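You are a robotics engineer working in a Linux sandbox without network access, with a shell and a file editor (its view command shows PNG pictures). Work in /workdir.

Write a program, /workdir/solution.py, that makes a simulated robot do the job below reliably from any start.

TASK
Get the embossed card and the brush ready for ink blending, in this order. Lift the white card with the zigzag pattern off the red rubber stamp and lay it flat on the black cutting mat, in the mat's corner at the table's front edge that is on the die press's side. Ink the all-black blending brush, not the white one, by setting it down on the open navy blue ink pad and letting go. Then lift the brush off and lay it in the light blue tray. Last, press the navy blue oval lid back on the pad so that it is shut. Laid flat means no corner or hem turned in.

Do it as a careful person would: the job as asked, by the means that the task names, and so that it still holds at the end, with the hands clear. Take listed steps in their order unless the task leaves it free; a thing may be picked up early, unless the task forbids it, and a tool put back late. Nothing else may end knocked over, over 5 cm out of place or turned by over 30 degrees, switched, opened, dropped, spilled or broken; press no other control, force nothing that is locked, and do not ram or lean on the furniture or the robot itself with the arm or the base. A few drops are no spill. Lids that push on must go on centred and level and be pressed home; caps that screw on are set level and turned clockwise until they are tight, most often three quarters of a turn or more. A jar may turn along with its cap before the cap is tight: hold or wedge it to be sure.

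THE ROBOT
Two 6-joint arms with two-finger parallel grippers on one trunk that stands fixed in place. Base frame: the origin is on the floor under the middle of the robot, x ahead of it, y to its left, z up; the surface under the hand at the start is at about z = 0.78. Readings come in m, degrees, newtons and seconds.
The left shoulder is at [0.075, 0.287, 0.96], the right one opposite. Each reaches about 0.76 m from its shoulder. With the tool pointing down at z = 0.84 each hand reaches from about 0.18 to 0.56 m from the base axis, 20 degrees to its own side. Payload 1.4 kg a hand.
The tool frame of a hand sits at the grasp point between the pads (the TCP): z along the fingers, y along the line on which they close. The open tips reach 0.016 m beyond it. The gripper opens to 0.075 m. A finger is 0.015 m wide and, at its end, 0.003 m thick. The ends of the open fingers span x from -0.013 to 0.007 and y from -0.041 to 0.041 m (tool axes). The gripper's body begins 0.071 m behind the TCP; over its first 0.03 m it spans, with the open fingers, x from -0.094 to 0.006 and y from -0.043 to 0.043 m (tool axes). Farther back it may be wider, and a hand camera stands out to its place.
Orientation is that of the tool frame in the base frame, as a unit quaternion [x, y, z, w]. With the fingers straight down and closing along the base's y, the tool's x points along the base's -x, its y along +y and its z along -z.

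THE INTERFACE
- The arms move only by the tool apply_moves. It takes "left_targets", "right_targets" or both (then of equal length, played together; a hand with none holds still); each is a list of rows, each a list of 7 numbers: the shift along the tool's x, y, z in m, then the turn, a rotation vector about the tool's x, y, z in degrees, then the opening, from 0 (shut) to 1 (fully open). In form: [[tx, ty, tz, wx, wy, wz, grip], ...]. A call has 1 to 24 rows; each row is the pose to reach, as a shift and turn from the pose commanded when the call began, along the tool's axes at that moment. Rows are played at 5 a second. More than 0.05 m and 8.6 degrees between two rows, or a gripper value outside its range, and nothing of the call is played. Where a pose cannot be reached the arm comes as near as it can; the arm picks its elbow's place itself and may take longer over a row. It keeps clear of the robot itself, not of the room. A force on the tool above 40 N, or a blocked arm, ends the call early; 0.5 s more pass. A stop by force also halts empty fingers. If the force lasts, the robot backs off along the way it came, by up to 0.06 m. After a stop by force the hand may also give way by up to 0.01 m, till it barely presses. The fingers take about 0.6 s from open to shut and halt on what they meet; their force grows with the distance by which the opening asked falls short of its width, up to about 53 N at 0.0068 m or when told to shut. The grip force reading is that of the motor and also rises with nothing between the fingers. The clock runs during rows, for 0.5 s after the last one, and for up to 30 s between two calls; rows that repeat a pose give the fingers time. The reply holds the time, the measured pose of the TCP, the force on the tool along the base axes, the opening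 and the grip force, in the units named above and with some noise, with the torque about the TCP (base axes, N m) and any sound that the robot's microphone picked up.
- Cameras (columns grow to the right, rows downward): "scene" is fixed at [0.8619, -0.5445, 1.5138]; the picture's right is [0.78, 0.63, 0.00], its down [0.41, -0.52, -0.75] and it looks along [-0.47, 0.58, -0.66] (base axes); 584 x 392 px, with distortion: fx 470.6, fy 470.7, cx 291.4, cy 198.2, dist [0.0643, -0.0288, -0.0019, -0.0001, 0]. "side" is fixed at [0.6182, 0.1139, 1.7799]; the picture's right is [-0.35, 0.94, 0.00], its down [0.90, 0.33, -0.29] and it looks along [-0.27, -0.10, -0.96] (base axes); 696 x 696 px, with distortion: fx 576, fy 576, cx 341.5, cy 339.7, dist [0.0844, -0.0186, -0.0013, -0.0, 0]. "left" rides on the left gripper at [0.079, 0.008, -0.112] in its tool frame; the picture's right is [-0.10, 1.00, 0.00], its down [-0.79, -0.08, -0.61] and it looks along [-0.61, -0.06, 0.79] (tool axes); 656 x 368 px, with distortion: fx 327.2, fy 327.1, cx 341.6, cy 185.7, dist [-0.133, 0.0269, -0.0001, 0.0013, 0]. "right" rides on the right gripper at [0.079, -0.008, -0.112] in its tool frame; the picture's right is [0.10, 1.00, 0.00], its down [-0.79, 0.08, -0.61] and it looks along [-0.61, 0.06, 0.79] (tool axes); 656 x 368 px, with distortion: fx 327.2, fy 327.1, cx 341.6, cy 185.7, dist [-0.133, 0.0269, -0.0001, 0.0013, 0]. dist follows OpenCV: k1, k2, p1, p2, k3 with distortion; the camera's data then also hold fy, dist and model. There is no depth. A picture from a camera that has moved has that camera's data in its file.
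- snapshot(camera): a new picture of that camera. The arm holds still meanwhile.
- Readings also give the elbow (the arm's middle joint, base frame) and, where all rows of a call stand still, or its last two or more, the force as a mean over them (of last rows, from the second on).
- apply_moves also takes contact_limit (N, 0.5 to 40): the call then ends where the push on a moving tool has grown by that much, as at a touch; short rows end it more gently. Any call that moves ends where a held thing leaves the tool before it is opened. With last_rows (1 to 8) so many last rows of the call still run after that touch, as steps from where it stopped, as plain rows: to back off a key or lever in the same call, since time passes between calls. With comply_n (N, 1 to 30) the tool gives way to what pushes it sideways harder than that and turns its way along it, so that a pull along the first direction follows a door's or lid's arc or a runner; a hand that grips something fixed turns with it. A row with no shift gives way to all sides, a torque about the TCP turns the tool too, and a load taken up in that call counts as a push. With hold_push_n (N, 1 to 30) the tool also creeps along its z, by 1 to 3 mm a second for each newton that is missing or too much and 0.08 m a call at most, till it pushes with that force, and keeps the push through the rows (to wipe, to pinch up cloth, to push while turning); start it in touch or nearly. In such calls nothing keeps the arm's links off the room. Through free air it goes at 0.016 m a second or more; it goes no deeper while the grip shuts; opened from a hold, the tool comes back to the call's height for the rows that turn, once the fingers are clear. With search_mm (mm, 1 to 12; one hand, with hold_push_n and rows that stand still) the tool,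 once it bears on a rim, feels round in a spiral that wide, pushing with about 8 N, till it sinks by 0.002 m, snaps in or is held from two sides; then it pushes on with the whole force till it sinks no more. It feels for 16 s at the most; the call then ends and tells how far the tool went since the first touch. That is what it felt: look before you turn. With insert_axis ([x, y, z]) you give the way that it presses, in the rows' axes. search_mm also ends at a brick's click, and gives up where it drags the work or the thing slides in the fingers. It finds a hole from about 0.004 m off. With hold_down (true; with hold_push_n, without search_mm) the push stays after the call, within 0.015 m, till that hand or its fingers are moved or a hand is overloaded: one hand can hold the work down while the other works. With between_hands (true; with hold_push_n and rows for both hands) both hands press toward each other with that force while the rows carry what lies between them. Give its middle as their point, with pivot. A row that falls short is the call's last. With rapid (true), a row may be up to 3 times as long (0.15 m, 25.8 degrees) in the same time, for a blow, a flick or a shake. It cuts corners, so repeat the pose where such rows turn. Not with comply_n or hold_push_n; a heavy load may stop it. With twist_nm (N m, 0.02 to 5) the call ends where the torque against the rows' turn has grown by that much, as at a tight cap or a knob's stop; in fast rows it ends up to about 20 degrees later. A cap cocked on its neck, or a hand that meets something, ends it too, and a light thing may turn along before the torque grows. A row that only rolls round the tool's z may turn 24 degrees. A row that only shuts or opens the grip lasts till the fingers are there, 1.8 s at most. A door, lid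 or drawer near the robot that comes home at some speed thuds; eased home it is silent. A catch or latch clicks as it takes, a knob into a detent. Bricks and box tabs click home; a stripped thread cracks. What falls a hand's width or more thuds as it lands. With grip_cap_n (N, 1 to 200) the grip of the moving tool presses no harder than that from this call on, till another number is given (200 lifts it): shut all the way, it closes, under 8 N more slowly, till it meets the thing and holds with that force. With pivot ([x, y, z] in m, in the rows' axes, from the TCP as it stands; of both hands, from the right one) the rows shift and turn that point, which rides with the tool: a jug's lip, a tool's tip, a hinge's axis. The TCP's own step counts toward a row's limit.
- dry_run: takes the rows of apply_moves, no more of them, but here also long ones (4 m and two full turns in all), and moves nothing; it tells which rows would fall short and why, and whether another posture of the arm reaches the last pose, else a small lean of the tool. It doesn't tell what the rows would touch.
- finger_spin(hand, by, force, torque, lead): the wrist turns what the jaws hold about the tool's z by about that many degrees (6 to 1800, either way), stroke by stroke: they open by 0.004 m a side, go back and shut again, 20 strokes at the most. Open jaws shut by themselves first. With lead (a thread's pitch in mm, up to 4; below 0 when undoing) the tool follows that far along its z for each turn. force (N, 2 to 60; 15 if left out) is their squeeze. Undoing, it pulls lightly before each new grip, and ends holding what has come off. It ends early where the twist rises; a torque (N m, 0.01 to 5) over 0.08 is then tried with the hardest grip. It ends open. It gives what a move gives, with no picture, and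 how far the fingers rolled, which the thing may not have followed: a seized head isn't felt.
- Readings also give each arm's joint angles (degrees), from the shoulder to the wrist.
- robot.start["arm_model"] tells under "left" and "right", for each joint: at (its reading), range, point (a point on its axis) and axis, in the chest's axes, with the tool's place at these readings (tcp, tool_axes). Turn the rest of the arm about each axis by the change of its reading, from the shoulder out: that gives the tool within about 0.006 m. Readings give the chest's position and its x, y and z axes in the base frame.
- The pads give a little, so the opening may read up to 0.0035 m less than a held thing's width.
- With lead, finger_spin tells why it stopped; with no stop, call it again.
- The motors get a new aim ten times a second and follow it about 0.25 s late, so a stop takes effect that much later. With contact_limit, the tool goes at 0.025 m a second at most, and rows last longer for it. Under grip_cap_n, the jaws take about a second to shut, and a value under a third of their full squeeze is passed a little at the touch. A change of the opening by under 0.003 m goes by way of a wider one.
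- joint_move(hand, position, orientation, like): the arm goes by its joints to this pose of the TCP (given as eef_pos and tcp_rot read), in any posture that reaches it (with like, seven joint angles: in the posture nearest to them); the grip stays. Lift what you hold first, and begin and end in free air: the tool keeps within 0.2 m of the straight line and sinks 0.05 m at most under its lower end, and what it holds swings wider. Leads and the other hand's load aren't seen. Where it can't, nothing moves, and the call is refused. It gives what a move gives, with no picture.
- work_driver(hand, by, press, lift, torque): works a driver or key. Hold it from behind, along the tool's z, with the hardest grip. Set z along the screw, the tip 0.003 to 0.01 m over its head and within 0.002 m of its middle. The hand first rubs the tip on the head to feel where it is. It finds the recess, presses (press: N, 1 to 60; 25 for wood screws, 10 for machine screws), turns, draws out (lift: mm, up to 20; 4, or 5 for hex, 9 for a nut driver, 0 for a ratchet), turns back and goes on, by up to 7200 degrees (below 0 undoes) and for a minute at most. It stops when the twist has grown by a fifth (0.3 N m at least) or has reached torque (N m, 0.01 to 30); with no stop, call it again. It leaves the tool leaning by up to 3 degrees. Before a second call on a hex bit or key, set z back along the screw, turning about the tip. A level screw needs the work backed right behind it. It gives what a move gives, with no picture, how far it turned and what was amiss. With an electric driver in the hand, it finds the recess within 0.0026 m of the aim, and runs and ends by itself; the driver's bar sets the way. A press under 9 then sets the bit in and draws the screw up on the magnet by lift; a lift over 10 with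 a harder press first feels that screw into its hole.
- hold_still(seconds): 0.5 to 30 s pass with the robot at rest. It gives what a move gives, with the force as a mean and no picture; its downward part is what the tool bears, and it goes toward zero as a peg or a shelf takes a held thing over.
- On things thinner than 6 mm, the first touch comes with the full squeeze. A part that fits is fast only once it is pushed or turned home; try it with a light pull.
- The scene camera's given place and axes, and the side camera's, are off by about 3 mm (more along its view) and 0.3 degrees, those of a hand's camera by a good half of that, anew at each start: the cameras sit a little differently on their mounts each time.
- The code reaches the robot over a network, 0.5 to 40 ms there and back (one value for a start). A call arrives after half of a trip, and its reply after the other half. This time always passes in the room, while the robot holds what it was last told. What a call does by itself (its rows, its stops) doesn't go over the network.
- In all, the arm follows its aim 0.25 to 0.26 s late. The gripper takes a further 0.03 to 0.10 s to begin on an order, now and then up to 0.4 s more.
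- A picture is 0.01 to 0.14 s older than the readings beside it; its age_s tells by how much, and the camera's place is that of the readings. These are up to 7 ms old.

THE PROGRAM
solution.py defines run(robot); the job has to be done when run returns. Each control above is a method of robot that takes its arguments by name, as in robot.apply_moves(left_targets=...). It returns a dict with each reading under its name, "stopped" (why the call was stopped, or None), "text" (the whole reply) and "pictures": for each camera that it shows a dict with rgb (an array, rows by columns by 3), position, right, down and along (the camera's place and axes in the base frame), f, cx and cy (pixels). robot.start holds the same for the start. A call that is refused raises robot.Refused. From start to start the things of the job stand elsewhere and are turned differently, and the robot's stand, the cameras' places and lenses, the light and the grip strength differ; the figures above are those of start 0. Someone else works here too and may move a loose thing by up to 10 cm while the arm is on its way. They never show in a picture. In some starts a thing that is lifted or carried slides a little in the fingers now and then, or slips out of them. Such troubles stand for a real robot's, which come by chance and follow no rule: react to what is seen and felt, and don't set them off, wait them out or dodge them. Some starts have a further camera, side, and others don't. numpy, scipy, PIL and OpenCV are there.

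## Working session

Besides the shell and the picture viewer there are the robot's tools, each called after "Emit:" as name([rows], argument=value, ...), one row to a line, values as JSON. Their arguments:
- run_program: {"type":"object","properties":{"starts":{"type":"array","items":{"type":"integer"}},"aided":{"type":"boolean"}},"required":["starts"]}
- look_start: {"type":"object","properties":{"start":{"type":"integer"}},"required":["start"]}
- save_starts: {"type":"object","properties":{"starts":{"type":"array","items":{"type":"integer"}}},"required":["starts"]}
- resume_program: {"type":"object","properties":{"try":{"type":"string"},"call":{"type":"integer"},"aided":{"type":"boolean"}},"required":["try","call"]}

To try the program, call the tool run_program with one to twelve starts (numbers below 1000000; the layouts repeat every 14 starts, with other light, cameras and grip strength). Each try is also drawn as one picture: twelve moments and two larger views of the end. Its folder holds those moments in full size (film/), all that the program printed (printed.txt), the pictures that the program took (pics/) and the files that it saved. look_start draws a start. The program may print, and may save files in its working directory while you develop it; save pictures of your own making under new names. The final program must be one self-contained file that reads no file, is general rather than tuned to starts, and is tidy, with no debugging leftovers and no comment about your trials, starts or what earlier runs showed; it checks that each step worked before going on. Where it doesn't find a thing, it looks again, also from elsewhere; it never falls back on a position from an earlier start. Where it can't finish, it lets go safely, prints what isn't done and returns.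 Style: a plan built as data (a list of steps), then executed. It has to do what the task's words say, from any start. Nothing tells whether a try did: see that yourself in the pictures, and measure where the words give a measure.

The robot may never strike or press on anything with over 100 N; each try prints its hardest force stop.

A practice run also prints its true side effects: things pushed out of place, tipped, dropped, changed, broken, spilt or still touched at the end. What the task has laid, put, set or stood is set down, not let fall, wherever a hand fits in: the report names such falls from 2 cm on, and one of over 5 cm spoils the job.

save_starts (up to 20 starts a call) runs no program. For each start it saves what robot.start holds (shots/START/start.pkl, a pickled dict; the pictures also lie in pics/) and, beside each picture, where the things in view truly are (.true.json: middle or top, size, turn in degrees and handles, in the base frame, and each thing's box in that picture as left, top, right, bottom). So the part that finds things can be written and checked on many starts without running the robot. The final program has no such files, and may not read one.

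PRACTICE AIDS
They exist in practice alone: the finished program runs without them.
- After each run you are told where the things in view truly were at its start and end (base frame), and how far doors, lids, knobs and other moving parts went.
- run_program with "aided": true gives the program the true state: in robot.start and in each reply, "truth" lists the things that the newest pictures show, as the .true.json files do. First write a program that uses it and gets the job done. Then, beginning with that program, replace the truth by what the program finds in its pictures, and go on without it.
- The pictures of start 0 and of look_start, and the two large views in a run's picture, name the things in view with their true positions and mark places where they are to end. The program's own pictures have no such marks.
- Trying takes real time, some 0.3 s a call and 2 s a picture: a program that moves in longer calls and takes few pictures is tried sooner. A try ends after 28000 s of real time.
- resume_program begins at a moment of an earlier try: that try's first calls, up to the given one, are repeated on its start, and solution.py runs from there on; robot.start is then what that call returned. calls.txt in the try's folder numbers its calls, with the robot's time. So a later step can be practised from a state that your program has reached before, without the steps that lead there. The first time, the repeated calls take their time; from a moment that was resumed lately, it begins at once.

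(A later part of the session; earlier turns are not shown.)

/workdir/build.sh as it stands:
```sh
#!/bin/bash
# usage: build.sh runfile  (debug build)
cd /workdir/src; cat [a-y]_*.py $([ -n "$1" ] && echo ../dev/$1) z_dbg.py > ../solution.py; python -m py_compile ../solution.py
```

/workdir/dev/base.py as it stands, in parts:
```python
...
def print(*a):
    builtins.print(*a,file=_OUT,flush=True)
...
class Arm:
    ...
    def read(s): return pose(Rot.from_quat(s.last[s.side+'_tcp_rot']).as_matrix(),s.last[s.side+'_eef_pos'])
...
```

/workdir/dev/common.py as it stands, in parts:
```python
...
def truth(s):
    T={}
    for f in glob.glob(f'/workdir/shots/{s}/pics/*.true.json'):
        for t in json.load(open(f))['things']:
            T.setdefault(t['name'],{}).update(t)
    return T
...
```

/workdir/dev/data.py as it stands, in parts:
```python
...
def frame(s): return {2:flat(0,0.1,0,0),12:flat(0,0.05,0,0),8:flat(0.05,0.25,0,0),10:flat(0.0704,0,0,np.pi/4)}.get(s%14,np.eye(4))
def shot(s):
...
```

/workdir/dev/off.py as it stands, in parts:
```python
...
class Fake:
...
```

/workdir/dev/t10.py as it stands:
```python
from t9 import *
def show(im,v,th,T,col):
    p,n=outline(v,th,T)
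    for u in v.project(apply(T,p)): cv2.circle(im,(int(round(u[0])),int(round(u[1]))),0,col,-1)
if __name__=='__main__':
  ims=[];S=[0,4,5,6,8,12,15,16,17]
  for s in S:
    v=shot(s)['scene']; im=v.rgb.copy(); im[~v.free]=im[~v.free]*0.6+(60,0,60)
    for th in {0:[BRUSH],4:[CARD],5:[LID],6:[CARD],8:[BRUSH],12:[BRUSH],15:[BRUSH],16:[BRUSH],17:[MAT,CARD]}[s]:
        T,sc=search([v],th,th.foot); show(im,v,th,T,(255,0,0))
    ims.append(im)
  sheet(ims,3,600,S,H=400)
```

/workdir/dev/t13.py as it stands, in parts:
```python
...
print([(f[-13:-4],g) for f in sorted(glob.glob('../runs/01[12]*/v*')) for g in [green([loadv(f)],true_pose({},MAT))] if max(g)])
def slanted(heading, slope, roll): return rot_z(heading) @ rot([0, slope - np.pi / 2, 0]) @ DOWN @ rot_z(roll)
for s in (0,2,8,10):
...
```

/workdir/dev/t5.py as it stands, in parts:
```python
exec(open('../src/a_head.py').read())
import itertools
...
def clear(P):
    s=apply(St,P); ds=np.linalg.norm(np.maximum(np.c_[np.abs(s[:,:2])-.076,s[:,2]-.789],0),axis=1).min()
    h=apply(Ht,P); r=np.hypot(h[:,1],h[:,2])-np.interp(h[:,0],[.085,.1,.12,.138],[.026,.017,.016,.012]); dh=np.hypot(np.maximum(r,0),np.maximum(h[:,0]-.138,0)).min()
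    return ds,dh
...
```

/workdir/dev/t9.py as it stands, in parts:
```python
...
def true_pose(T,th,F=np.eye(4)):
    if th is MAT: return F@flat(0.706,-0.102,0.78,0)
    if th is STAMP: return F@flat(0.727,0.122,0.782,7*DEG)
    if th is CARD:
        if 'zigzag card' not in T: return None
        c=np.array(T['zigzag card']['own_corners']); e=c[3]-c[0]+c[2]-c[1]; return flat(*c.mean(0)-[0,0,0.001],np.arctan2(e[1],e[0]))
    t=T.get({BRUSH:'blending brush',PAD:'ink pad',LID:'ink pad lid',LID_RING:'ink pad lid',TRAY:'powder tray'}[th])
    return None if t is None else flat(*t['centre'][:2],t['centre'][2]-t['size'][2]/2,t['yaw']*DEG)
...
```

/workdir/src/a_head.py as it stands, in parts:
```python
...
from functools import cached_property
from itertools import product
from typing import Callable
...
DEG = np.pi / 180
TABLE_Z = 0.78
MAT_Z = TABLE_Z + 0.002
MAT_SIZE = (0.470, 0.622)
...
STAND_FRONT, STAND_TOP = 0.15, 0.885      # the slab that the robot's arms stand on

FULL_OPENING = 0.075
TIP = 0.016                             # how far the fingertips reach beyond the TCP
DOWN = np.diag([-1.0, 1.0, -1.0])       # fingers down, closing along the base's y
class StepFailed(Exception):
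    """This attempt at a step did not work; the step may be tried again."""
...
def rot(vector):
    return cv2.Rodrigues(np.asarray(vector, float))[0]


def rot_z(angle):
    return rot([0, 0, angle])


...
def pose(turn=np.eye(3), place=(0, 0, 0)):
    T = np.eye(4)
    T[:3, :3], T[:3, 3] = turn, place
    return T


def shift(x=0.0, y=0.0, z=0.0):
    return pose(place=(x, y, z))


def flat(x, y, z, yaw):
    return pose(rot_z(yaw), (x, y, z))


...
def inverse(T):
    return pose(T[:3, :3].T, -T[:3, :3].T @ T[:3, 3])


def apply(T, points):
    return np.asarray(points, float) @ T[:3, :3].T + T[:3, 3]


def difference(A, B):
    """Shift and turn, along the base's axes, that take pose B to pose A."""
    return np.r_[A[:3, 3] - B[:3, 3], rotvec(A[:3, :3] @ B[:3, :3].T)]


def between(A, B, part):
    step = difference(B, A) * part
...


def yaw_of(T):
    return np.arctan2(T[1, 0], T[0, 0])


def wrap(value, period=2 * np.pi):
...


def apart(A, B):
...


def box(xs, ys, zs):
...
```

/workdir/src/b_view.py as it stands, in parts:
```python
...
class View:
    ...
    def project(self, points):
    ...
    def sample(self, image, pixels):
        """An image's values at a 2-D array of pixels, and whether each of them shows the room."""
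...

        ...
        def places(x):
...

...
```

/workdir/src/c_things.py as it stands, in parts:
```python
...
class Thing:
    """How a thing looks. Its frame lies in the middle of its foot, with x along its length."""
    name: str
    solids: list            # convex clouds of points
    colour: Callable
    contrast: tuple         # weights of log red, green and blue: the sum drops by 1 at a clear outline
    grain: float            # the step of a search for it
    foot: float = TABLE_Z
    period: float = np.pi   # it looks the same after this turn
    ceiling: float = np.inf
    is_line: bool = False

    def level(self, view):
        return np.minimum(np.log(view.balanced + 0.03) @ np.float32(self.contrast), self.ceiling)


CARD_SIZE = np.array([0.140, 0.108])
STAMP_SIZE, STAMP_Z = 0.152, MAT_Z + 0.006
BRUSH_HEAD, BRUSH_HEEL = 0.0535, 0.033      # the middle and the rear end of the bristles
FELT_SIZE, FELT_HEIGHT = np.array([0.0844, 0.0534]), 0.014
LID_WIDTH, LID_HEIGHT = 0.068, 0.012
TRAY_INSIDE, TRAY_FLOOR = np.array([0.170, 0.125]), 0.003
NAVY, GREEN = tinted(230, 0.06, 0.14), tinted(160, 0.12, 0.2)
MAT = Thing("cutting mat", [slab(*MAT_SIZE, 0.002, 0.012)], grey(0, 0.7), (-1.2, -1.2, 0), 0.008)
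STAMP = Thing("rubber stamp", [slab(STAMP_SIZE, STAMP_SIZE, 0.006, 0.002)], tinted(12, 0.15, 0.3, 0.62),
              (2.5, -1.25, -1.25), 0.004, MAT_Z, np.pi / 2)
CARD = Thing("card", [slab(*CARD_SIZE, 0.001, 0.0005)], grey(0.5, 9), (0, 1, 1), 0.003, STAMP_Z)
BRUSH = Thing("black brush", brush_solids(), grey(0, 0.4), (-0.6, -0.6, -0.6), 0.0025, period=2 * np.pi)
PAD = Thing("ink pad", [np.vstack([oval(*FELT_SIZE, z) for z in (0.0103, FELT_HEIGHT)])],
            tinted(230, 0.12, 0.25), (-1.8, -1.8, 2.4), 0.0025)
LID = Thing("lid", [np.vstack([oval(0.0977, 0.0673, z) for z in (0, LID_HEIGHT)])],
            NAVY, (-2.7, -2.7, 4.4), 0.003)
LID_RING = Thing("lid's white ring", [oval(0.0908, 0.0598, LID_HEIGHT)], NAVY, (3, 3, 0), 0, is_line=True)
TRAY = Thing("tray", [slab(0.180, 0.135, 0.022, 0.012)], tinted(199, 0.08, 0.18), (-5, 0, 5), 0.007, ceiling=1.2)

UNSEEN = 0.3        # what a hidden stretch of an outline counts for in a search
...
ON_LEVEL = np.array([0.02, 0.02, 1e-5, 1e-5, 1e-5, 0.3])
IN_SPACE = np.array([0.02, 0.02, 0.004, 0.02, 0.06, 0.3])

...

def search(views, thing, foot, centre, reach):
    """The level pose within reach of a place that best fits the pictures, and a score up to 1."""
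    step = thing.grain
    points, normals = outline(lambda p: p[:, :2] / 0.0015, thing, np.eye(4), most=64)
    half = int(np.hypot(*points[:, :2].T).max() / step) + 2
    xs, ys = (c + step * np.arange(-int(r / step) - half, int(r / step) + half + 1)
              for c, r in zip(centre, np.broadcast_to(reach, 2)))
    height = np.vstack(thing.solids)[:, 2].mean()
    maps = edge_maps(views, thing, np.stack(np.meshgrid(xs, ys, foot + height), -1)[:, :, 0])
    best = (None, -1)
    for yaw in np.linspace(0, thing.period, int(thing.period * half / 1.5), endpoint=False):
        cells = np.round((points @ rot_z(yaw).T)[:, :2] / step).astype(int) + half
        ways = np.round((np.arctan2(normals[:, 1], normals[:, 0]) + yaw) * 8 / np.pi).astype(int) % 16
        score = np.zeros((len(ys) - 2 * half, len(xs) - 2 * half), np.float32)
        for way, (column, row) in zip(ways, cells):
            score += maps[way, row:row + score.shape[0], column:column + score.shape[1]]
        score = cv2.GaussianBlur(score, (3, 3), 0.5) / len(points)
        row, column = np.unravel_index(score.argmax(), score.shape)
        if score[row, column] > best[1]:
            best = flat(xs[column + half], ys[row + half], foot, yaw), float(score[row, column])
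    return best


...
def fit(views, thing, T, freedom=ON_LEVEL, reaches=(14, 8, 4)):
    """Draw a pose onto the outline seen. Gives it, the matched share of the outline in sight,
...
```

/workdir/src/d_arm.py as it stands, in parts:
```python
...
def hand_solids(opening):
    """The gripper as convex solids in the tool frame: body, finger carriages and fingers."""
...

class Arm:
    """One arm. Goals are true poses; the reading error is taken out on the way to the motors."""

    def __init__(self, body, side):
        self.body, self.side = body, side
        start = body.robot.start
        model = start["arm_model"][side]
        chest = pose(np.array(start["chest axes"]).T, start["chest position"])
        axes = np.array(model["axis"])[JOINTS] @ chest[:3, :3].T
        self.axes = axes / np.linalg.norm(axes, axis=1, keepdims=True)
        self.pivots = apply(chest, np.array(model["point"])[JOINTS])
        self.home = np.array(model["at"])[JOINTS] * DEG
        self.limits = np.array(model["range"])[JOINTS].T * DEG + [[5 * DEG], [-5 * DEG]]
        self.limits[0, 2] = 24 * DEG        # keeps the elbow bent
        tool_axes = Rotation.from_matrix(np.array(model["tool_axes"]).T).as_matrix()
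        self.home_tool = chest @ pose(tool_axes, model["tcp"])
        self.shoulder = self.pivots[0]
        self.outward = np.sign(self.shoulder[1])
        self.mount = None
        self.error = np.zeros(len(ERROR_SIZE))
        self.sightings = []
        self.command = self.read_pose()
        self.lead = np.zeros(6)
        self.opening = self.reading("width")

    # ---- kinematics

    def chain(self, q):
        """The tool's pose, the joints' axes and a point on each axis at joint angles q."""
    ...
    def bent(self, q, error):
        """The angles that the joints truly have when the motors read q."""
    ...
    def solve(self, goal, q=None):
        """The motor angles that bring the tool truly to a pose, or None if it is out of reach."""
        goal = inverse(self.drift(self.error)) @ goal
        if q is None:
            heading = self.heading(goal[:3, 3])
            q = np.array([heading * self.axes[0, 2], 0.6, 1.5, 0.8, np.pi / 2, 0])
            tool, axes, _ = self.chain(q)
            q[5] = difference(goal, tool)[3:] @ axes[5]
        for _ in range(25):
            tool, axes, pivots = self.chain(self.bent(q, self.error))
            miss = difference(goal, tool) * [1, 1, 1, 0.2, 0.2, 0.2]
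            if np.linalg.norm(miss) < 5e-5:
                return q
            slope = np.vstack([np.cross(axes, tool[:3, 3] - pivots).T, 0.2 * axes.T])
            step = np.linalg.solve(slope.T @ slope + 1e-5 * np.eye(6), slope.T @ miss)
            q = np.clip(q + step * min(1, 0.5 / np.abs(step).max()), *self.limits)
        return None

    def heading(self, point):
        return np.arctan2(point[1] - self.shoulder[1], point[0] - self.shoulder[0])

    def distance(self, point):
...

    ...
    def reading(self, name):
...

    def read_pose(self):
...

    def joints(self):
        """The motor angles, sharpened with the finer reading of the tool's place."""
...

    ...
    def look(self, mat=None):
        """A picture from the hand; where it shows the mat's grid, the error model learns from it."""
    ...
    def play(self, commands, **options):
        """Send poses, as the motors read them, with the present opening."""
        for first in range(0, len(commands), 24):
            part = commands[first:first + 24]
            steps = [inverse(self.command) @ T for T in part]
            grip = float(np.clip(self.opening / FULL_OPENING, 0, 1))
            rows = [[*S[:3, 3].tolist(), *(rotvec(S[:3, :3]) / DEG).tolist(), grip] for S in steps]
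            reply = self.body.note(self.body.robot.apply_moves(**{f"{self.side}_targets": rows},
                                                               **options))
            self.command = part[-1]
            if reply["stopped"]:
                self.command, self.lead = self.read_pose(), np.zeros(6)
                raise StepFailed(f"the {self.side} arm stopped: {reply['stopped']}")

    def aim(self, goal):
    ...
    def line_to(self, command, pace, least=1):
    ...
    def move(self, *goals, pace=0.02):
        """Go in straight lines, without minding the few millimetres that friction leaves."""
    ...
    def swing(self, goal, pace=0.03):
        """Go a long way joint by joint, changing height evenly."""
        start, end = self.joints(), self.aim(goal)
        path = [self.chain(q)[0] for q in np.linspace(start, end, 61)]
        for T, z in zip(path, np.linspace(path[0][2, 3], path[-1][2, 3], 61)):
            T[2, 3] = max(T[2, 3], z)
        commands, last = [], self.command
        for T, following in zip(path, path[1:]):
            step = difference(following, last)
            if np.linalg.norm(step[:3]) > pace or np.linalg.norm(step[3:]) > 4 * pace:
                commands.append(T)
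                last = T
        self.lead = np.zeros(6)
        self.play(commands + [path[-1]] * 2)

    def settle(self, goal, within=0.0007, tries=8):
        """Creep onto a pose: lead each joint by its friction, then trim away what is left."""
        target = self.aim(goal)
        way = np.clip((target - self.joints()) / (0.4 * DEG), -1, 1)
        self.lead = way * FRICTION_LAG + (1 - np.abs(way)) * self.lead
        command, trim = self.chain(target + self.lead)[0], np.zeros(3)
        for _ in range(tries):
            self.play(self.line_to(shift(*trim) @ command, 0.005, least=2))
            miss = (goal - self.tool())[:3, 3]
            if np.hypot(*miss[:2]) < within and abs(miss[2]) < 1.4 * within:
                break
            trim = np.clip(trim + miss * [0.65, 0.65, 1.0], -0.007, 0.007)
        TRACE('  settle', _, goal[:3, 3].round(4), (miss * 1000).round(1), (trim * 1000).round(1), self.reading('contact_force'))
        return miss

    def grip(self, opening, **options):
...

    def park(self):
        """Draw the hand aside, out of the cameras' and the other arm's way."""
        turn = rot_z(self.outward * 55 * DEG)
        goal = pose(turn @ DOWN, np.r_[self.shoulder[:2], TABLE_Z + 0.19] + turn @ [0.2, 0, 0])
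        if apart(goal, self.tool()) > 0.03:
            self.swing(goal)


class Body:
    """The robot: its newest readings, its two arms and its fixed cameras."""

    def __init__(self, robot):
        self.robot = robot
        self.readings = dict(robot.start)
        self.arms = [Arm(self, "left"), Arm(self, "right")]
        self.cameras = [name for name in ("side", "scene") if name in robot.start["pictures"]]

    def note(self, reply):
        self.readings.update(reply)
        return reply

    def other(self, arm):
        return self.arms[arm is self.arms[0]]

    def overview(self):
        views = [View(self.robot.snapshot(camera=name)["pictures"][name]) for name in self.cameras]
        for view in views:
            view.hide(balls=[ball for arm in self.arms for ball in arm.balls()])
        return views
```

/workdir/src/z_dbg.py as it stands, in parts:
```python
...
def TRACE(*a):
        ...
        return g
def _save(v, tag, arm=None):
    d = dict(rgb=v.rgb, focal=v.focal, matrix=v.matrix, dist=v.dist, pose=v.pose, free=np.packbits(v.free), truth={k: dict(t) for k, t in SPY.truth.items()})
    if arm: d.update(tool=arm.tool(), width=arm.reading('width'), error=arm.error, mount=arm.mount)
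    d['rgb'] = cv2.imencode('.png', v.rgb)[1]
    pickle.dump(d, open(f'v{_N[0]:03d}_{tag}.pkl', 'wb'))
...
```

```bash
cd /workdir; python - <<'EOF'
s=open('src/d_arm.py').read()
s=s.replace('''class Arm:
    """One arm.''','''def hand_points(opening):
    """Points all over the gripper and its camera, in the tool frame."""
    solids = hand_solids(opening) + [box((0.06, 0.11), (-0.025, 0.025), (-0.14, -0.099))]
    return np.vstack([np.linspace(a, b, 7) for solid in solids for a, b in combinations(solid, 2)])


def slanted(heading, slope, roll):
    """Tool axes with the fingers pointing along a heading and this far below the level."""
    return rot_z(heading) @ rot([0, slope - np.pi / 2, 0]) @ DOWN @ rot_z(roll)


class Arm:
    """One arm.''')
s=s.replace('''        self.opening = self.reading("width")
''','''        self.opening = self.reading("width")
        self.taken_at = None                # where it took what it holds, and with which opening
''')
s=s.replace('''        for _ in range(25):
            tool, axes, pivots = self.chain(self.bent(q, self.error))
            miss = difference(goal, tool) * [1, 1, 1, 0.2, 0.2, 0.2]
            if np.linalg.norm(miss) < 5e-5:
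                return q
''','''        sizes = [np.inf] * 4
        for _ in range(25):
            tool, axes, pivots = self.chain(self.bent(q, self.error))
            miss = difference(goal, tool) * [1, 1, 1, 0.2, 0.2, 0.2]
            sizes.append(np.linalg.norm(miss))
            if sizes[-1] < 5e-5:
                return q
            if sizes[-1] > 0.9 * sizes[-4]:
                break
''')
s=s.replace('''    def heading(self, point):''','''    def reaches(self, *goals, margin=0.0):
        """Whether it can take all these poses, clear of its stand and of its joints' limits."""
        for goal in goals:
            points = apply(goal, OPEN_HAND)
            if ((points[:, 0] < STAND_FRONT) & (points[:, 2] < STAND_TOP)).any():
                return False
            q = self.solve(goal)
            if q is None or (np.abs(q - self.limits) < margin * np.array([1, 1, 3, 1, 1, 1])).any():
                return False
        return True

    def heading(self, point):''')
s=s.replace('''def slanted(''','''OPEN_HAND = hand_points(FULL_OPENING)


def slanted(''',1)
s=s.replace("[[5 * DEG], [-5 * DEG]]","[[3 * DEG], [-3 * DEG]]")
a=s.index('    def park('); b=s.index('class Body')
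s=s[:a]+'''    def above(self, goal):
        """A pose at travelling height over this one, drawn in as far as the reach demands."""
        inward = -rot_z(self.heading(goal[:3, 3]))[:, 0]
        lifted = [shift(*inward[:2] * by, max(0, TRAVEL_Z - goal[2, 3])) @ goal
                  for by in (0, 0.02, 0.04, 0.07, -0.03)]
        return next((T for T in lifted if self.solve(T) is not None), None)

    def rise(self):
        lacking = TRAVEL_Z - self.tool()[2, 3]
        if lacking > 0.015:
            goal = self.above(self.tool())
            if goal is None:
                self.play(self.line_to(shift(z=lacking) @ self.command, 0.02))
            else:
                self.move(goal)

    def travel(self, goal):
        """Go to a pose with the empty hand, over everything on the table."""
        way = difference(goal, self.tool())
        if np.hypot(*way[:2]) > 0.02 or np.linalg.norm(way[3:]) > 15 * DEG:
            self.rise()
            overhead = self.above(goal)
            self.swing(goal if overhead is None else overhead)
            if overhead is None or np.allclose(overhead, goal):
                return
        self.move(goal)

    def park(self):
        """Draw the hand aside, out of the cameras' and the other arm's way."""
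        turn = rot_z(self.outward * 55 * DEG)
        goal = pose(turn @ DOWN, np.r_[self.shoulder[:2], TABLE_Z + 0.19] + turn @ [0.2, 0, 0])
        if apart(goal, self.tool()) > 0.03:
            self.travel(goal)

    def release(self, opening):
        """Open the fingers and draw them back along their own length."""
        self.taken_at = None
        self.grip(opening)
        self.play(self.line_to(self.command @ shift(z=-0.035), 0.007))

    def recover(self):
        """After a mishap: put back what is held, get clear and take up a known command again."""
        if self.taken_at and self.reading("width") > 0.0003:
            place, opening = self.taken_at
            self.move(shift(z=place[2, 3] + 0.04 - self.tool()[2, 3]) @ self.tool())
            self.swing(shift(z=0.04) @ place, pace=0.015)
            self.settle(place, tries=3)
            self.release(opening)
        elif self.tool()[2, 3] < TRAVEL_Z - 0.03:
            self.play(self.line_to(self.read_pose() @ shift(z=-0.03), 0.01))
        self.taken_at = None
        self.rise()
        if self.stopped:
            here = self.read_pose()
            self.body.note(self.body.robot.joint_move(
                hand=self.side, position=self.reading("eef_pos"), orientation=self.reading("tcp_rot"),
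                like=self.reading("joint angles")))
            self.command, self.stopped = here, False


'''+s[b:]
s=s.replace("self.command, self.lead = self.read_pose(), np.zeros(6)\n","self.command, self.lead, self.stopped = self.read_pose(), np.zeros(6), True\n")
s=s.replace("        self.lead = np.zeros(6)\n        self.opening","        self.lead = np.zeros(6)\n        self.stopped = False\n        self.opening")
s=s.replace("command, trim = self.chain(target + self.lead)[0], np.zeros(3)\n","command, trim = self.chain(target + self.lead)[0], np.zeros(3)\n        most = 0.002 + 0.018 * self.distance(goal[:3, 3])\n").replace("-0.007, 0.007)","-most, most)")
s=s.replace('''        self.readings.update(reply)
''','''        self.readings.update(reply)
        self.sounds += [line for line in reply["text"].splitlines() if line.startswith("heard")]
''').replace('''        self.readings = dict(robot.start)
''','''        self.readings = dict(robot.start)
        self.sounds = []
''')
# swing starts from the command, so that no row can be too long
s=s.replace('''        self.play(commands + [path[-1]] * 2)''','''        commands += [path[-1]] * 2
        self.play(self.line_to(commands[0], 0.035) + commands[1:])''')
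open('src/d_arm.py','w').write(s)
s=open('src/a_head.py').read()
s=s.replace("from itertools import product","from itertools import combinations, islice, product")
open('src/a_head.py','w').write(s)
s=open('src/c_things.py').read()
s=s.replace('''def search(views, thing, foot, centre, reach):
    """The level pose within reach of a place that best fits the pictures, and a score up to 1."""''','''def search(views, thing, around, reach):
    """The pose that best fits the pictures, within reach of a level frame, and a score up to 1."""''')
s=s.replace('''    xs, ys = (c + step * np.arange(-int(r / step) - half, int(r / step) + half + 1)
              for c, r in zip(centre, np.broadcast_to(reach, 2)))''','''    xs, ys = (step * np.arange(-int(r / step) - half, int(r / step) + half + 1)
              for r in np.broadcast_to(reach, 2))''')
s=s.replace("np.stack(np.meshgrid(xs, ys, foot + height), -1)[:, :, 0])","apply(around, np.stack(np.meshgrid(xs, ys, height), -1)[:, :, 0]))")
s=s.replace("best = flat(xs[column + half], ys[row + half], foot, yaw),","best = around @ flat(xs[column + half], ys[row + half], 0, yaw),")
s=s.replace('''    foot: float = TABLE_Z
''','''    enough: float = 0.65    # the share of its outline in sight that has to match
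''')
s=s.replace("(-1.2, -1.2, 0), 0.008)","(-1.2, -1.2, 0), 0.008, 0.55)").replace("0.004, MAT_Z, np.pi / 2)","0.004, 0.3, np.pi / 2)").replace("0.003, STAMP_Z)","0.003, 0.6)").replace("0.0025, period=2 * np.pi)","0.0025, 0.58, 2 * np.pi)").replace("0.007, ceiling","0.007, 0.45, ceiling").replace("(-1.8, -1.8, 2.4), 0.0025)","(-1.8, -1.8, 2.4), 0.0025, 0.58)")
open('src/c_things.py','w').write(s)
EOF
cat > src/e_bench.py <<'EOF'
# ---------------------------------------------------------------------------- finding things

def viewpoint(spot, turn, z=TRAVEL_Z):
    """The pose with these tool axes, at this height, from which the hand's camera sees a spot well."""
    camera, way = turn @ [0.079, 0, -0.112], turn @ [-0.45, 0, 0.89]
    return pose(turn, spot - camera - way * (spot[2] - z - camera[2]) / way[2])


def viewpoints(arm, spot, slopes_and_rolls):
    poses = (viewpoint(spot, slanted(arm.heading(spot), slope * DEG, roll * DEG * arm.outward))
             for slope, roll in slopes_and_rolls)
    return (T for T in poses if arm.reaches(T))


GRID_VIEWS = [(85, 0), (80, -60), (65, 0), (80, 60), (55, 80), (55, -60), (52, 0), (42, 80)]
CLOSE_VIEWS = [(90, 90), (90, -45), (90, 0), (75, 95), (75, -95), (60, 95), (60, -95), (45, 95),
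               (45, -95), (33, 95), (33, -95)]


class Bench:
    """What is known of the things on the table, and the ways of finding out more."""

    def __init__(self, robot):
        self.body = Body(robot)
        self.places = {}
        self.doubted = set()        # things that a close look did not find where they were thought to be
        self.calibrated = set()
        self.grid = None            # the mat as first seen: the frame that the arms calibrate in
        self.press_side = None      # 1 if the die press is left of the mat, -1 if right

    def resting(self, thing, T):
        """The pose in which a thing lies at this place, given what is under it."""
        def over(support, point=(0, 0, 0)):
            known = support in self.places
            return apply(inverse(self.places[support]) @ T, point)[:2] if known else np.ones(2)

        level = flat(*T[:2, 3], TABLE_Z, yaw_of(T))
        if thing is CARD and np.abs(over(STAMP)).max() < STAMP_SIZE / 2:
            return shift(z=STAMP_Z - TABLE_Z) @ level
        if thing is BRUSH and np.linalg.norm(over(PAD, (BRUSH_HEEL, 0, 0)) / FELT_SIZE) < 0.55:
            return level @ shift(BRUSH_HEEL, 0, FELT_HEIGHT) @ ON_ITS_HEEL
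        if thing is BRUSH and (np.abs(over(TRAY)) < TRAY_INSIDE / 2).all():
            return shift(z=TRAY_FLOOR) @ level
        if thing is LID and np.linalg.norm(over(PAD)) < 0.02:
            return shift(z=LID_SEAT) @ level
        return shift(z=MAT_Z - TABLE_Z) @ level if thing in (CARD, STAMP) else level

    def wide_views(self, fixed_first=True):
        """Sets of pictures of the whole table: from the fixed cameras, then from each hand."""
        for source in [None] * fixed_first + self.body.arms + [None] * (not fixed_first):
            for arm in self.body.arms:
                arm.park()
            yield self.body.overview() if source is None else self.sweep(source)

    def sweep(self, arm):
        views, arm.opening = [], FULL_OPENING
        for heading, slope in ((45, 70), (5, 70), (0, 95), (-50, 95), (-45, 70)):
            turn = slanted(arm.outward * heading * DEG, slope * DEG, 0)
            ahead = rot_z(arm.outward * heading * DEG)[:2, 0]
            arm.travel(pose(turn, np.r_[arm.shoulder[:2] + 0.29 * ahead, TABLE_Z + 0.21]))
            views.append(arm.look())
        return views

    def find(self, thing):
        """Where a thing is; if that is not known, it is looked for all over its part of the table."""
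        if thing in self.places:
            return self.places[thing]
        if thing is MAT:
            around, reach = shift(0.7, 0, TABLE_Z), (0.25, 0.7)
        elif thing in (CARD, STAMP):
            around, reach = shift(z=0.004) @ self.find(MAT), np.array(MAT_SIZE) / 2 + 0.02
        else:
            around, reach = shift(0.39, 0, TABLE_Z), (0.23, 0.6)
        for views in self.wide_views(thing not in self.doubted):
            sightings = [self.spot(view, thing, around, reach) for view in views]
            sightings = [s for s in sightings if s]
            if sightings:
                self.places[thing] = max(sightings, key=lambda s: s[1])[0]
                return self.places[thing]
        raise StepFailed(f"the {thing.name} is not to be seen")

    def spot(self, view, thing, around, reach):
        """Search one picture for a thing: its pose and how sure that is, or None."""
        T, score = search([view], thing, around, reach)
        TRACE('   search', thing.name, round(score, 2))
        return self.confirm(view, thing, T, 0.5 if thing is TRAY else 1) if score > UNSEEN + 0.25 * thing.enough else None

    def confirm(self, view, thing, T, leeway=1):
        """Fit a thing that is expected near a pose: its pose and how sure that is, or None."""
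        pixels = thing.grain * 3 * view.focal / np.linalg.norm((view.pose - T)[:3, 3])
        first = int(np.clip(pixels, 5, 24))
        T, matched, in_sight = fit([view], thing, self.resting(thing, T), reaches=(first, first // 2 + 1, 4))
        TRACE('   fit', thing.name, round(matched, 2), round(in_sight, 2), ERR(thing, T))
        return (T, matched * in_sight ** 0.5) if matched > thing.enough and in_sight > 0.33 else None

    def measure(self, arm, thing, view=None):
        """Look for a thing with the hand's camera, from where the hand is. Gives how far it was off."""
        view, before = view or arm.look(), self.places[thing]
        sighting = self.confirm(view, thing, before)
        if not sighting or sighting[1] < 0.7:
            moved = self.spot(view, thing, flat(*before[:3, 3], 0), 0.14)
            sighting = max(filter(None, (sighting, moved)), key=lambda s: s[1], default=None)
        if not sighting:
            return None
        T = sighting[0]
        turned = yaw_of(T) - yaw_of(before)
        self.places[thing] = T @ pose(rot_z(wrap(turned, thing.period) - turned))
        return apart(T, before)

    def inspect(self, arm, thing, turn=None):
        """Go and measure a thing from close by, trying other sides if need be. Gives the picture."""
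        spot = self.find(thing)[:3, 3]
        self.prepare(arm)
        first = [] if turn is None else [T for T in [viewpoint(spot, turn)] if arm.reaches(T)]
        for goal in chain(first, islice(viewpoints(arm, spot, CLOSE_VIEWS), 2)):
            arm.rise()
            arm.opening = FULL_OPENING
            arm.travel(goal)
            view = arm.look()
            if self.measure(arm, thing, view) is not None:
                return view
        del self.places[thing]
        self.doubted ^= {thing}
        raise StepFailed(f"the {thing.name} is not where it was seen before")

    def prepare(self, arm):
        """Clear the way for an arm; before its first job, let it learn its error from the grid."""
        self.body.other(arm).park()
        if arm in self.calibrated:
            return
        spot = apply(self.grid, [0.07 - MAT_SIZE[0] / 2, arm.outward * (MAT_SIZE[1] / 2 - 0.08), 0])
        arm.opening = FULL_OPENING
        for goal in islice(viewpoints(arm, spot, GRID_VIEWS), 5):
            arm.travel(goal)
            arm.look(self.grid)
        self.calibrated.add(arm)


def find_mat(bench):
    mat = bench.find(MAT)
    if mat[:2, 0] @ mat[:2, 3] < 0:
        mat = mat @ pose(rot_z(np.pi))      # its x then points away from the table's front edge
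    bench.places[MAT], bench.grid = mat, shift(z=MAT_Z - TABLE_Z) @ mat


def find_press_side(bench):
    """The die press is the one large green thing beside the mat."""
    areas = {1: 0, -1: 0}                   # square centimetres
    for views in bench.wide_views():
        for side, view in product(areas, views):
            spots = np.meshgrid(np.arange(-0.5, 0.35, 0.01), side * np.arange(0.33, 1, 0.01), 0.04)
            pixels = view.project(apply(bench.grid, np.stack(spots, -1)[:, :, 0]))
            like, free = view.sample(GREEN(*view.hsv), pixels)
            areas[side] = max(areas[side], ndimage.binary_opening(free & (like > 0.5), np.ones((3, 3))).sum())
        side = max(areas, key=areas.get)
        if areas[side] > 75 + areas[-side]:
            bench.press_side = side
            return
    raise StepFailed("the die press is not to be seen")


EOF
cat > src/f_card.py <<'EOF'
# ---------------------------------------------------------------------------- the card

CARD_MARGIN = 0.03          # from the mat's two edges
SCOOP_OPENING, SCOOP_SLOPE, SCOOP_DEPTH = 0.03, 24 * DEG, 0.013
LAYING_SLOPE, LAYING_HEIGHT = 35 * DEG, 0.025
CARD_CORNERS = box(*(np.outer(CARD_SIZE, (-0.5, 0.5))), (0,))


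def card_goal(bench):
    inset = (np.array(MAT_SIZE) - CARD_SIZE[::-1]) / 2 - CARD_MARGIN
    return bench.places[MAT] @ flat(-inset[0], bench.press_side * inset[1], MAT_Z - TABLE_Z, np.pi / 2)


def card_arm(bench):
    return min(bench.body.arms, key=lambda arm: arm.distance(card_goal(bench)[:3, 3]))


def on_stamp(bench, points):
    """How far inside the stamp's outline these points lie."""
    return STAMP_SIZE / 2 - np.abs(apply(inverse(bench.places[STAMP]), points)[..., :2]).max(-1)


def sideways(lip, roll, slope, opening, ahead=0.0, z=MAT_Z):
    """The hand on its side, pointing along the x of `lip`, its lower fingertip there at height z."""
    turn = slanted(yaw_of(lip), slope, roll)
    tip = [0, -np.sign(turn[2, 1]) * (opening / 2 + 0.003), TIP]
    return pose(turn, np.r_[apply(lip, [ahead, 0, 0])[:2], z] - turn @ tip)


@dataclass
class Scoop:
    pull: np.ndarray        # the shift that makes the card overhang the stamp enough
    lip: np.ndarray         # where and which way a finger goes under it, in the card's frame
    roll: float
    goal: np.ndarray        # the card's pose as laid


def plan_scoop(bench, arm):
    card, corner = bench.places[CARD], card_goal(bench)
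    toward = np.r_[(corner - card)[:2, 3] / apart(corner, card), 0]
    end, edge = np.where(toward @ card[:3, :2] > 0, 1, -1)
    hand = hand_points(SCOOP_OPENING)
    lips = [(0, flat(end * (CARD_SIZE[0] / 2 - 0.028), edge * CARD_SIZE[1] / 2, 0, -edge * np.pi / 2)),
            (60, flat(end * CARD_SIZE[0] / 2, edge * (CARD_SIZE[1] / 2 - 0.028), 0, (end + 1) * np.pi / 2))]
    options = product(lips, (0, 10, -10, 20, -20, 30, -30), (1, -1), (0, 10, -10, 25, -25, 50, -50, 90))
    for (_, lip), skew, side, askew in sorted(options, key=lambda o: o[0][0] + abs(o[1]) - 20 * o[2] + 1.5 * abs(o[3])):
        lip, roll = lip @ pose(rot_z(skew * DEG)), side * bench.press_side * np.pi / 2
        under = sideways(card @ lip, roll, SCOOP_SLOPE, SCOOP_OPENING, SCOOP_DEPTH)
        low = apply(under, hand)
        low = low[low[:, 2] < STAMP_Z + 0.003]
        pulls = (by * toward for by in np.arange(0, 0.2, 0.004))
        pull = next((p for p in pulls if on_stamp(bench, low + p).max() < -0.007), None)
        if pull is None or on_stamp(bench, card[:3, 3] + pull) < 0.005:
            continue
        goal = corner @ pose(rot_z(askew * DEG))
        if (goal @ lip)[:2, 0] @ (goal[:2, 3] - arm.shoulder[:2]) < 0:
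            goal = goal @ pose(rot_z(np.pi))
        before = sideways(card @ lip, roll, SCOOP_SLOPE, SCOOP_OPENING, -0.015)
        laid = sideways(goal @ lip, roll, LAYING_SLOPE, 0, z=MAT_Z + LAYING_HEIGHT)
        if arm.reaches(shift(*pull) @ under, shift(*pull) @ before, laid, laid @ shift(z=-0.035), margin=DEG):
            TRACE('scoop plan', pull.round(3), skew, side, askew)
            return Scoop(pull, lip, roll, goal)
    return None


def stroke(arm, start, end):
    """Put the fingertips down on the card, draw it along and lift them off."""
    arm.travel(shift(z=0.03) @ start)
    arm.settle(shift(z=0.012) @ start, 0.0015, tries=3)
    arm.settle(start, 0.0015, tries=3)
    way = difference(end, start)
    count = int(max(np.hypot(*way[:2]) / 0.0125, abs(way[5]) / (6 * DEG))) + 1
    for i in range(1, count + 1):
        arm.settle(shift(z=-0.001) @ between(start, end, i / count), tries=1)
    arm.move(shift(z=0.04) @ end, pace=0.01)


def pull_card(bench, arm, pull):
    """Draw the card along with one fingertip, set down ahead of its middle so that it trails."""
    card = bench.places[CARD]
    touch = card[:3, 3] + 0.026 * pull / np.linalg.norm(pull)
    lip, roll = flat(*touch, arm.heading(touch)), bench.press_side * np.pi / 2
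    for slope, margin in product((40, 33, 27), (4, 0)):
        start = sideways(lip, roll, slope * DEG, 0.02, z=card[2, 3] - 0.001)
        if arm.reaches(start, shift(z=0.03) @ start, shift(*pull) @ start, margin=margin * DEG):
            arm.opening = 0.02
            return stroke(arm, start, shift(*pull) @ start)
    raise StepFailed("the card is out of reach")


def slide_card(bench, arm, goal):
    """Shift and turn the card toward a pose under two fingertips."""
    card = bench.places[CARD]
    turn = np.clip(wrap(yaw_of(goal) - yaw_of(card), np.pi), -40 * DEG, 40 * DEG)
    heading = arm.heading((card + goal)[:3, 3] / 2)
    for slope in (85, 75, 65, 57, 50):
        axes = [slanted(heading + part * turn, slope * DEG, 0) for part in (-0.5, 0.5)]
        start, end = (pose(a, T[:3, 3] - [0, 0, 0.001] - a @ [0.005, 0, TIP]) for a, T in zip(axes, (card, goal)))
        if arm.reaches(start, end, shift(z=0.04) @ start, shift(z=0.04) @ end, margin=2 * DEG):
            arm.opening = 0.045
            return stroke(arm, start, end)
    pull_card(bench, arm, np.r_[(goal - card)[:2, 3] * min(1, 0.1 / apart(goal, card)), 0])


def look_at_card(bench, arm):
    bench.find(STAMP)
    bench.measure(arm, STAMP, bench.inspect(arm, CARD))


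def scoop_card(bench, arm, scoop):
    """Slip the lower finger under the card's overhang and pinch it."""
    def hand(ahead, height):
        return sideways(bench.places[CARD] @ scoop.lip, scoop.roll, SCOOP_SLOPE, SCOOP_OPENING,
                        ahead, MAT_Z + height)

    arm.opening = SCOOP_OPENING
    arm.travel(hand(-0.015, 0.05))
    off = bench.measure(arm, CARD)
    if off is not None and off > 0.012:
        raise StepFailed("the card has been moved")
    arm.settle(hand(-0.012, 0.012), 0.0015, tries=3)
    arm.settle(hand(-0.010, -0.001), 0.001, tries=4)
    for ahead in np.linspace(-0.003, SCOOP_DEPTH, 4):
        arm.settle(hand(ahead, -0.001), 0.001, tries=2)
    width = arm.grip(0, grip_cap_n=200)
    TRACE('card width', width, ERR(CARD, bench.places[CARD]))
    if width < 0.0004:
        arm.release(SCOOP_OPENING)
        raise StepFailed("the fingers closed on nothing")
    arm.taken_at = hand(SCOOP_DEPTH, 0.001), SCOOP_OPENING


def lay_card(bench, arm, scoop):
    """Carry the pinched card low over the mat, set its far edge down, then the near one."""
    start, end = bench.places[CARD] @ scoop.lip, scoop.goal @ scoop.lip
    hang = apply(inverse(scoop.lip), CARD_CORNERS)[:, 0].max() * np.sin(SCOOP_SLOPE)

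    def hand(lip, slope=SCOOP_SLOPE, z=STAMP_Z + hang + 0.012):
        return sideways(lip, scoop.roll, slope, 0, SCOOP_DEPTH, z)

    arm.settle(hand(start), 0.004, tries=2)
    TRACE('lifted', ERR(CARD, bench.places[CARD], arm))
    halfway = pose(between(start, end, 0.75)[:3, :3], between(start, end, 0.3)[:3, 3])
    arm.move(hand(halfway), hand(end), pace=0.012)
    bench.places[CARD] = scoop.goal
    TRACE('over', ERR(CARD, scoop.goal, arm))
    arm.settle(hand(end, z=MAT_Z + hang - 0.005), 0.002, tries=2)
    arm.settle(hand(end, LAYING_SLOPE, MAT_Z + LAYING_HEIGHT), 0.002, tries=3)
    TRACE('down', ERR(CARD, scoop.goal, arm))
    for opening in (0.012, 0.026):
        arm.grip(opening)
        TRACE('open', ERR(CARD, scoop.goal, arm))
    arm.release(0.04)


def move_card(bench):
    """Lift the card off the stamp into the corner. One that is off the stamp is left to be slid."""
    arm = card_arm(bench)
    for _ in range(5):
        look_at_card(bench, arm)
        if on_stamp(bench, bench.places[CARD][:3, 3]) < 0:
            return
        scoop = plan_scoop(bench, arm)
        if scoop is None:
            way = (card_goal(bench) - bench.places[CARD])[:2, 3]
            pull_card(bench, arm, np.r_[0.03 * way / np.linalg.norm(way), 0])
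        elif scoop.pull.any():
            pull_card(bench, arm, scoop.pull * (1 + 0.007 / np.linalg.norm(scoop.pull)))
        else:
            scoop_card(bench, arm, scoop)
            return lay_card(bench, arm, scoop)
    raise StepFailed("the card does not come to overhang the stamp")


def square_card(bench):
    """Check that the card lies flat in the corner, and slide it there if it does not."""
    arm = card_arm(bench)
    for _ in range(6):
        view = bench.inspect(arm, CARD)
        mat, matched, _ = fit([view], MAT, bench.places[MAT], ON_LEVEL * [1, 1, 1, 1, 1, 0.02], (24, 10, 4))
        TRACE('mat', matched, ERR(MAT, mat))
        if matched > 0.5:
            bench.places[MAT] = mat
        goal = card_goal(bench)
        corners = apply(inverse(goal) @ bench.places[CARD], CARD_CORNERS)
        TRACE('card beyond', (np.abs(corners[:, :2]) - CARD_SIZE / 2).max())
        if (np.abs(corners[:, :2]) < CARD_SIZE / 2 + 0.011).all():
            return
        slide_card(bench, arm, goal)
    raise StepFailed("the card does not lie in the corner")


EOF
cat > src/g_carry.py <<'EOF'
# ---------------------------------------------------------------------------- the brush and the lid

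CARRY_Z = TABLE_Z + 0.036       # of a carried thing's foot: over the tray's rim, yet no long fall


@dataclass
class Handling:
    """How a thing is held: from above, the fingers closing across its length."""
    thing: Thing
    point: tuple        # the point of it that comes between the fingers
    depth: float        # how far the fingertips reach beyond that point
    opening: float
    widths: tuple       # what the gripper may read when it holds the thing
    squeeze: float
    leans: range        # the directions, in degrees from its length, in which the hand may lean

    def grasps(self):
        """Tool poses in the thing's frame, each with a cost."""
        leans = [(0, 0)] + list(product((10, 20, 30), self.leans))
        for (lean, way), flip in product(leans, (0, 1)):
            turn = rot(rot_z(way * DEG)[:, 1] * lean * DEG) @ rot_z(flip * np.pi) @ DOWN
            yield lean / 10 + 0.3 * (1 - flip), pose(turn, self.point) @ shift(z=self.depth - TIP)


BRUSH_HANDLING = Handling(BRUSH, (0.011, 0, 0.020), 0.011, 0.036, (0.002, 0.02), 200, range(0, 360, 45))
LID_HANDLING = Handling(LID, (0, 0, 0.007), 0.004, FULL_OPENING, (0.06, 0.072), 25, range(0, 360, 180))


def brush_on_pad(pad):
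    """Poses, with costs, that put the bristles on the felt's middle and the handle along the pad."""
    return [(abs(askew) / 12, pad @ flat(0, 0, FELT_HEIGHT, (askew + end) * DEG) @ shift(0.004) @ ON_ITS_HEEL)
            for askew in (0, 15, -15, 30, -30, 50, -50, 75, -75) for end in (0, 180)]


def brush_in_tray(tray):
    return [(cost, tray @ flat(0, 0, TRAY_FLOOR, (sign * askew + end) * DEG))
            for askew, cost in ((27, 0), (15, 1), (37, 1.5), (4, 2)) for sign in (1, -1) for end in (0, 180)]


def lid_on_pad(pad):
    return [(0, pad @ flat(0, 0, LID_SEAT, end)) for end in (0, np.pi)]


def aloft(T):
    return flat(*T[:2, 3], CARRY_Z, yaw_of(T))


def can_handle(arm, T, grasp, margin=0.0):
    """Whether the arm can hold a thing in this pose and over it, the hand's bulk well off the table."""
    bulk = apply(T @ grasp, OPEN_HAND[OPEN_HAND[:, 2] < -0.04])
    return bulk[:, 2].min() > TABLE_Z + 0.027 and arm.reaches(aloft(T) @ grasp, T @ grasp, margin=margin)


def choose_grasp(bench, handling, targets):
    """The arm, grasp and target that make the easiest transfer."""
    source = bench.places[handling.thing]
    for margin in (6 * DEG, DEG):
        options = [(cost + extra + 10 * max(0, arm.distance(source[:3, 3]) - 0.45, arm.distance(T[:3, 3]) - 0.45),
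                    arm, grasp, T) for arm in bench.body.arms for cost, grasp in handling.grasps()
                   if can_handle(arm, source, grasp, margin) for extra, T in targets]
        for _, arm, grasp, target in sorted(options, key=lambda option: option[0]):
            if can_handle(arm, target, grasp, margin):
                TRACE('grasp', arm.side, round(_, 2), margin / DEG, grasp[:3, 2].round(2), grasp[0, 0].round(1))
                return arm, grasp, target
    raise StepFailed(f"no arm can take the {handling.thing.name} to its place")


def pick_up(bench, arm, handling, grasp):
    thing = handling.thing
    bench.inspect(arm, thing, (bench.places[thing] @ grasp)[:3, :3])
    arm.opening = handling.opening
    arm.travel(shift(z=0.035) @ bench.places[thing] @ grasp)
    arm.settle(shift(z=0.02) @ bench.places[thing] @ grasp, 0.0015, tries=3)
    off = bench.measure(arm, thing)
    if off is None or off > 0.012:
        raise StepFailed(f"the {thing.name} is not under the hand")
    goal = bench.places[thing] @ grasp
    arm.settle(shift(z=0.013) @ goal, 0.001, tries=5)
    arm.settle(shift(z=0.006) @ goal, 0.0015, tries=2)
    if arm.settle(goal, 0.001, tries=4)[2] < -0.005 and thing is LID:
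        raise StepFailed("a finger came down on the lid")
    width = arm.grip(0, grip_cap_n=handling.squeeze)
    TRACE('width', width)
    if not handling.widths[0] < width < handling.widths[1]:
        arm.release(handling.opening)
        raise StepFailed(f"the fingers missed the {thing.name}")
    arm.taken_at = goal, handling.opening
    arm.settle(shift(z=0.012) @ goal, tries=1)
    arm.settle(aloft(bench.places[thing]) @ grasp, 0.003, tries=2)


def carry(bench, arm, handling, grasp, goal):
    """Take the held thing level and low to a pose, turning the way the wrist can and off the mat."""
    start = arm.tool() @ inverse(grasp)
    halfway = arm.chain((arm.joints() + arm.aim(goal @ grasp)) / 2)[0] @ inverse(grasp)
    local = inverse(bench.places[MAT]) @ flat(*(start + goal)[:2, 3] / 2, CARRY_Z, yaw_of(halfway))
    if apart(start, goal) > 0.15:
        local[0, 3] = min(local[0, 3], -MAT_SIZE[0] / 2 - 0.11)
    halfway = bench.places[MAT] @ local @ grasp
    try:
        if arm.reaches(halfway):
            arm.move(halfway, goal @ grasp, pace=0.015)
        else:
            arm.swing(goal @ grasp, pace=0.015)
    finally:
        bench.places[handling.thing] = bench.resting(handling.thing, arm.tool() @ inverse(grasp))


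def grasp_as_seen(arm, handling, grasp, view):
    """The grasp as it is now: the thing may have slid in the fingers."""
    if not handling.widths[0] < arm.reading("width") < handling.widths[1] + 0.004:
        raise StepFailed(f"the {handling.thing.name} has slipped out")
    tool = arm.tool()
    T, matched, _ = fit([view], handling.thing, tool @ inverse(grasp), IN_HAND, (24, 12, 6, 4))
    if handling.thing is LID:
        T, matched, _ = fit([view], LID_RING, T, IN_HAND, (7, 4))
    TRACE('in hand', round(matched, 2), ERR(handling.thing, T), 'change', (difference(inverse(tool) @ T, inverse(grasp)) * [1000, 1000, 1000, 57, 57, 57]).round(1))
    return inverse(T) @ tool if matched > 0.6 else grasp


def sight_target(bench, arm, handling, grasp, base, targets_on, target):
    """With the thing in hand, look past it at where it is to go, and follow if that has moved."""
    for _ in range(4):
        known = bench.places[base]
        aside = [shift(*(aloft(target) @ grasp)[:2, 1] * by) @ aloft(target) for by in (0.08, -0.08)]
        aside.sort(key=lambda T: apply(inverse(bench.places[MAT]), T[:3, 3])[0])
        off = None
        for lookout in [aloft(target)] * (base is TRAY) + aside:
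            if off is None and arm.reaches(lookout @ grasp):
                carry(bench, arm, handling, grasp, lookout)
                off = bench.measure(arm, base)
        if off is None:
            raise StepFailed(f"the {base.name} is not to be seen past the hand")
        if off < 0.003:
            bench.places[base] = between(known, bench.places[base], 0.5)
        ranked = sorted(targets_on(bench.places[base]),
                        key=lambda t: t[0] + 10 * abs(wrap(yaw_of(t[1]) - yaw_of(target))))
        target = next((T for _, T in ranked if can_handle(arm, T, grasp)), None)
        if target is None:
            raise StepFailed(f"the {base.name} is out of reach with this grasp")
        if off < 0.015:
            carry(bench, arm, handling, grasp, aloft(target))
            known, view = bench.places[base], arm.look()
            grasp = grasp_as_seen(arm, handling, grasp, view)
            if (bench.measure(arm, base, view) or 0) < 0.015:
                bench.places[base] = known
                return grasp, target
    raise StepFailed(f"the {base.name} does not stay put")


def transfer(bench, handling, base, targets_on):
    """Pick a thing up, set it down on a base and let go. Gives its pose on the base, as then seen."""
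    thing = handling.thing
    bench.find(thing)
    arm, grasp, target = choose_grasp(bench, handling, targets_on(bench.find(base)))
    if apart(bench.places[thing], target) > 0.06:
        bench.inspect(arm, base, (target @ grasp)[:3, :3])
    pick_up(bench, arm, handling, grasp)
    grasp, target = sight_target(bench, arm, handling, grasp, base, targets_on, target)
    within = 0.0006 if thing is LID else 0.0015
    arm.settle(shift(z=0.011) @ target @ grasp, 2 * within, tries=4)
    grasp = grasp_as_seen(arm, handling, grasp, arm.look())
    bench.places[thing] = target
    arm.settle(shift(z=0.004) @ target @ grasp, within)
    arm.settle(target @ grasp, 2 * within, tries=2)
    TRACE('set', ERR(thing, target, arm), ERR(base, bench.places[base]))
    arm.release(handling.opening)
    view = bench.inspect(arm, thing, (target @ grasp)[:3, :3])
    return arm, view


def ink_brush(bench):
    arm, view = transfer(bench, BRUSH_HANDLING, PAD, brush_on_pad)
    bench.measure(arm, PAD, view)
    heel = apply(inverse(bench.places[PAD]) @ bench.places[BRUSH], [BRUSH_HEEL, 0, 0])
    TRACE('heel', heel)
    if np.hypot(*heel[:2]) > 0.016:
        raise StepFailed("the bristles are not on the middle of the felt")


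def put_brush_away(bench):
    arm, view = transfer(bench, BRUSH_HANDLING, TRAY, brush_in_tray)
    bench.measure(arm, TRAY, view)
    points = apply(inverse(bench.places[TRAY]) @ bench.places[BRUSH], np.vstack(BRUSH.solids))
    TRACE('tray room', (TRAY_INSIDE / 2 - np.abs(points[:, :2])).min())
    if (np.abs(points[:, :2]) > TRAY_INSIDE / 2 + 0.002).any():
        raise StepFailed("the brush does not lie inside the tray")


def press_lid(bench, arm):
    """Push on the lid's middle with the shut fingers, harder and harder, till it snaps home."""
    turn = arm.tool()[:3, :3]
    top = pose(turn, apply(bench.places[LID], [0, 0, LID_HEIGHT])) @ shift(z=-TIP)
    arm.grip(0)
    arm.travel(shift(z=0.03) @ top)
    arm.settle(shift(z=0.005) @ top, 0.001, tries=4)
    start, heard = arm.command, len(bench.body.sounds)
    for depth in np.arange(0.01, 0.11, 0.004):
        arm.play(arm.line_to(shift(z=-depth) @ start, 0.003))
        TRACE('press', round(depth, 3), arm.reading('contact_force'), (arm.tool() - top)[:3, 3].round(4))
        snapped = any("snap" in sound or "click" in sound for sound in bench.body.sounds)
        if arm.reading("contact_force")[2] > (20 if snapped else 31):
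            break
    arm.play(arm.line_to(shift(z=0.03) @ start, 0.01))
    return snapped


def shut_pad(bench):
    bench.body.sounds.clear()
    arm, view = transfer(bench, LID_HANDLING, PAD, lid_on_pad)
    bench.measure(arm, PAD, view)
    if apart(bench.places[LID], bench.places[PAD]) > 0.008:
        raise StepFailed("the lid is not centred on the pad")
    if not press_lid(bench, arm):
        raise StepFailed("the lid did not snap home")


EOF
cat > src/h_plan.py <<'EOF'
# ---------------------------------------------------------------------------- the plan

@dataclass
class Step:
    """A piece of the job. Its action checks its own result and raises StepFailed if it is amiss."""
    aim: str
    action: Callable
    attempts: int


PLAN = [
    Step("find the cutting mat", find_mat, 2),
    Step("find the die press's side of the mat", find_press_side, 2),
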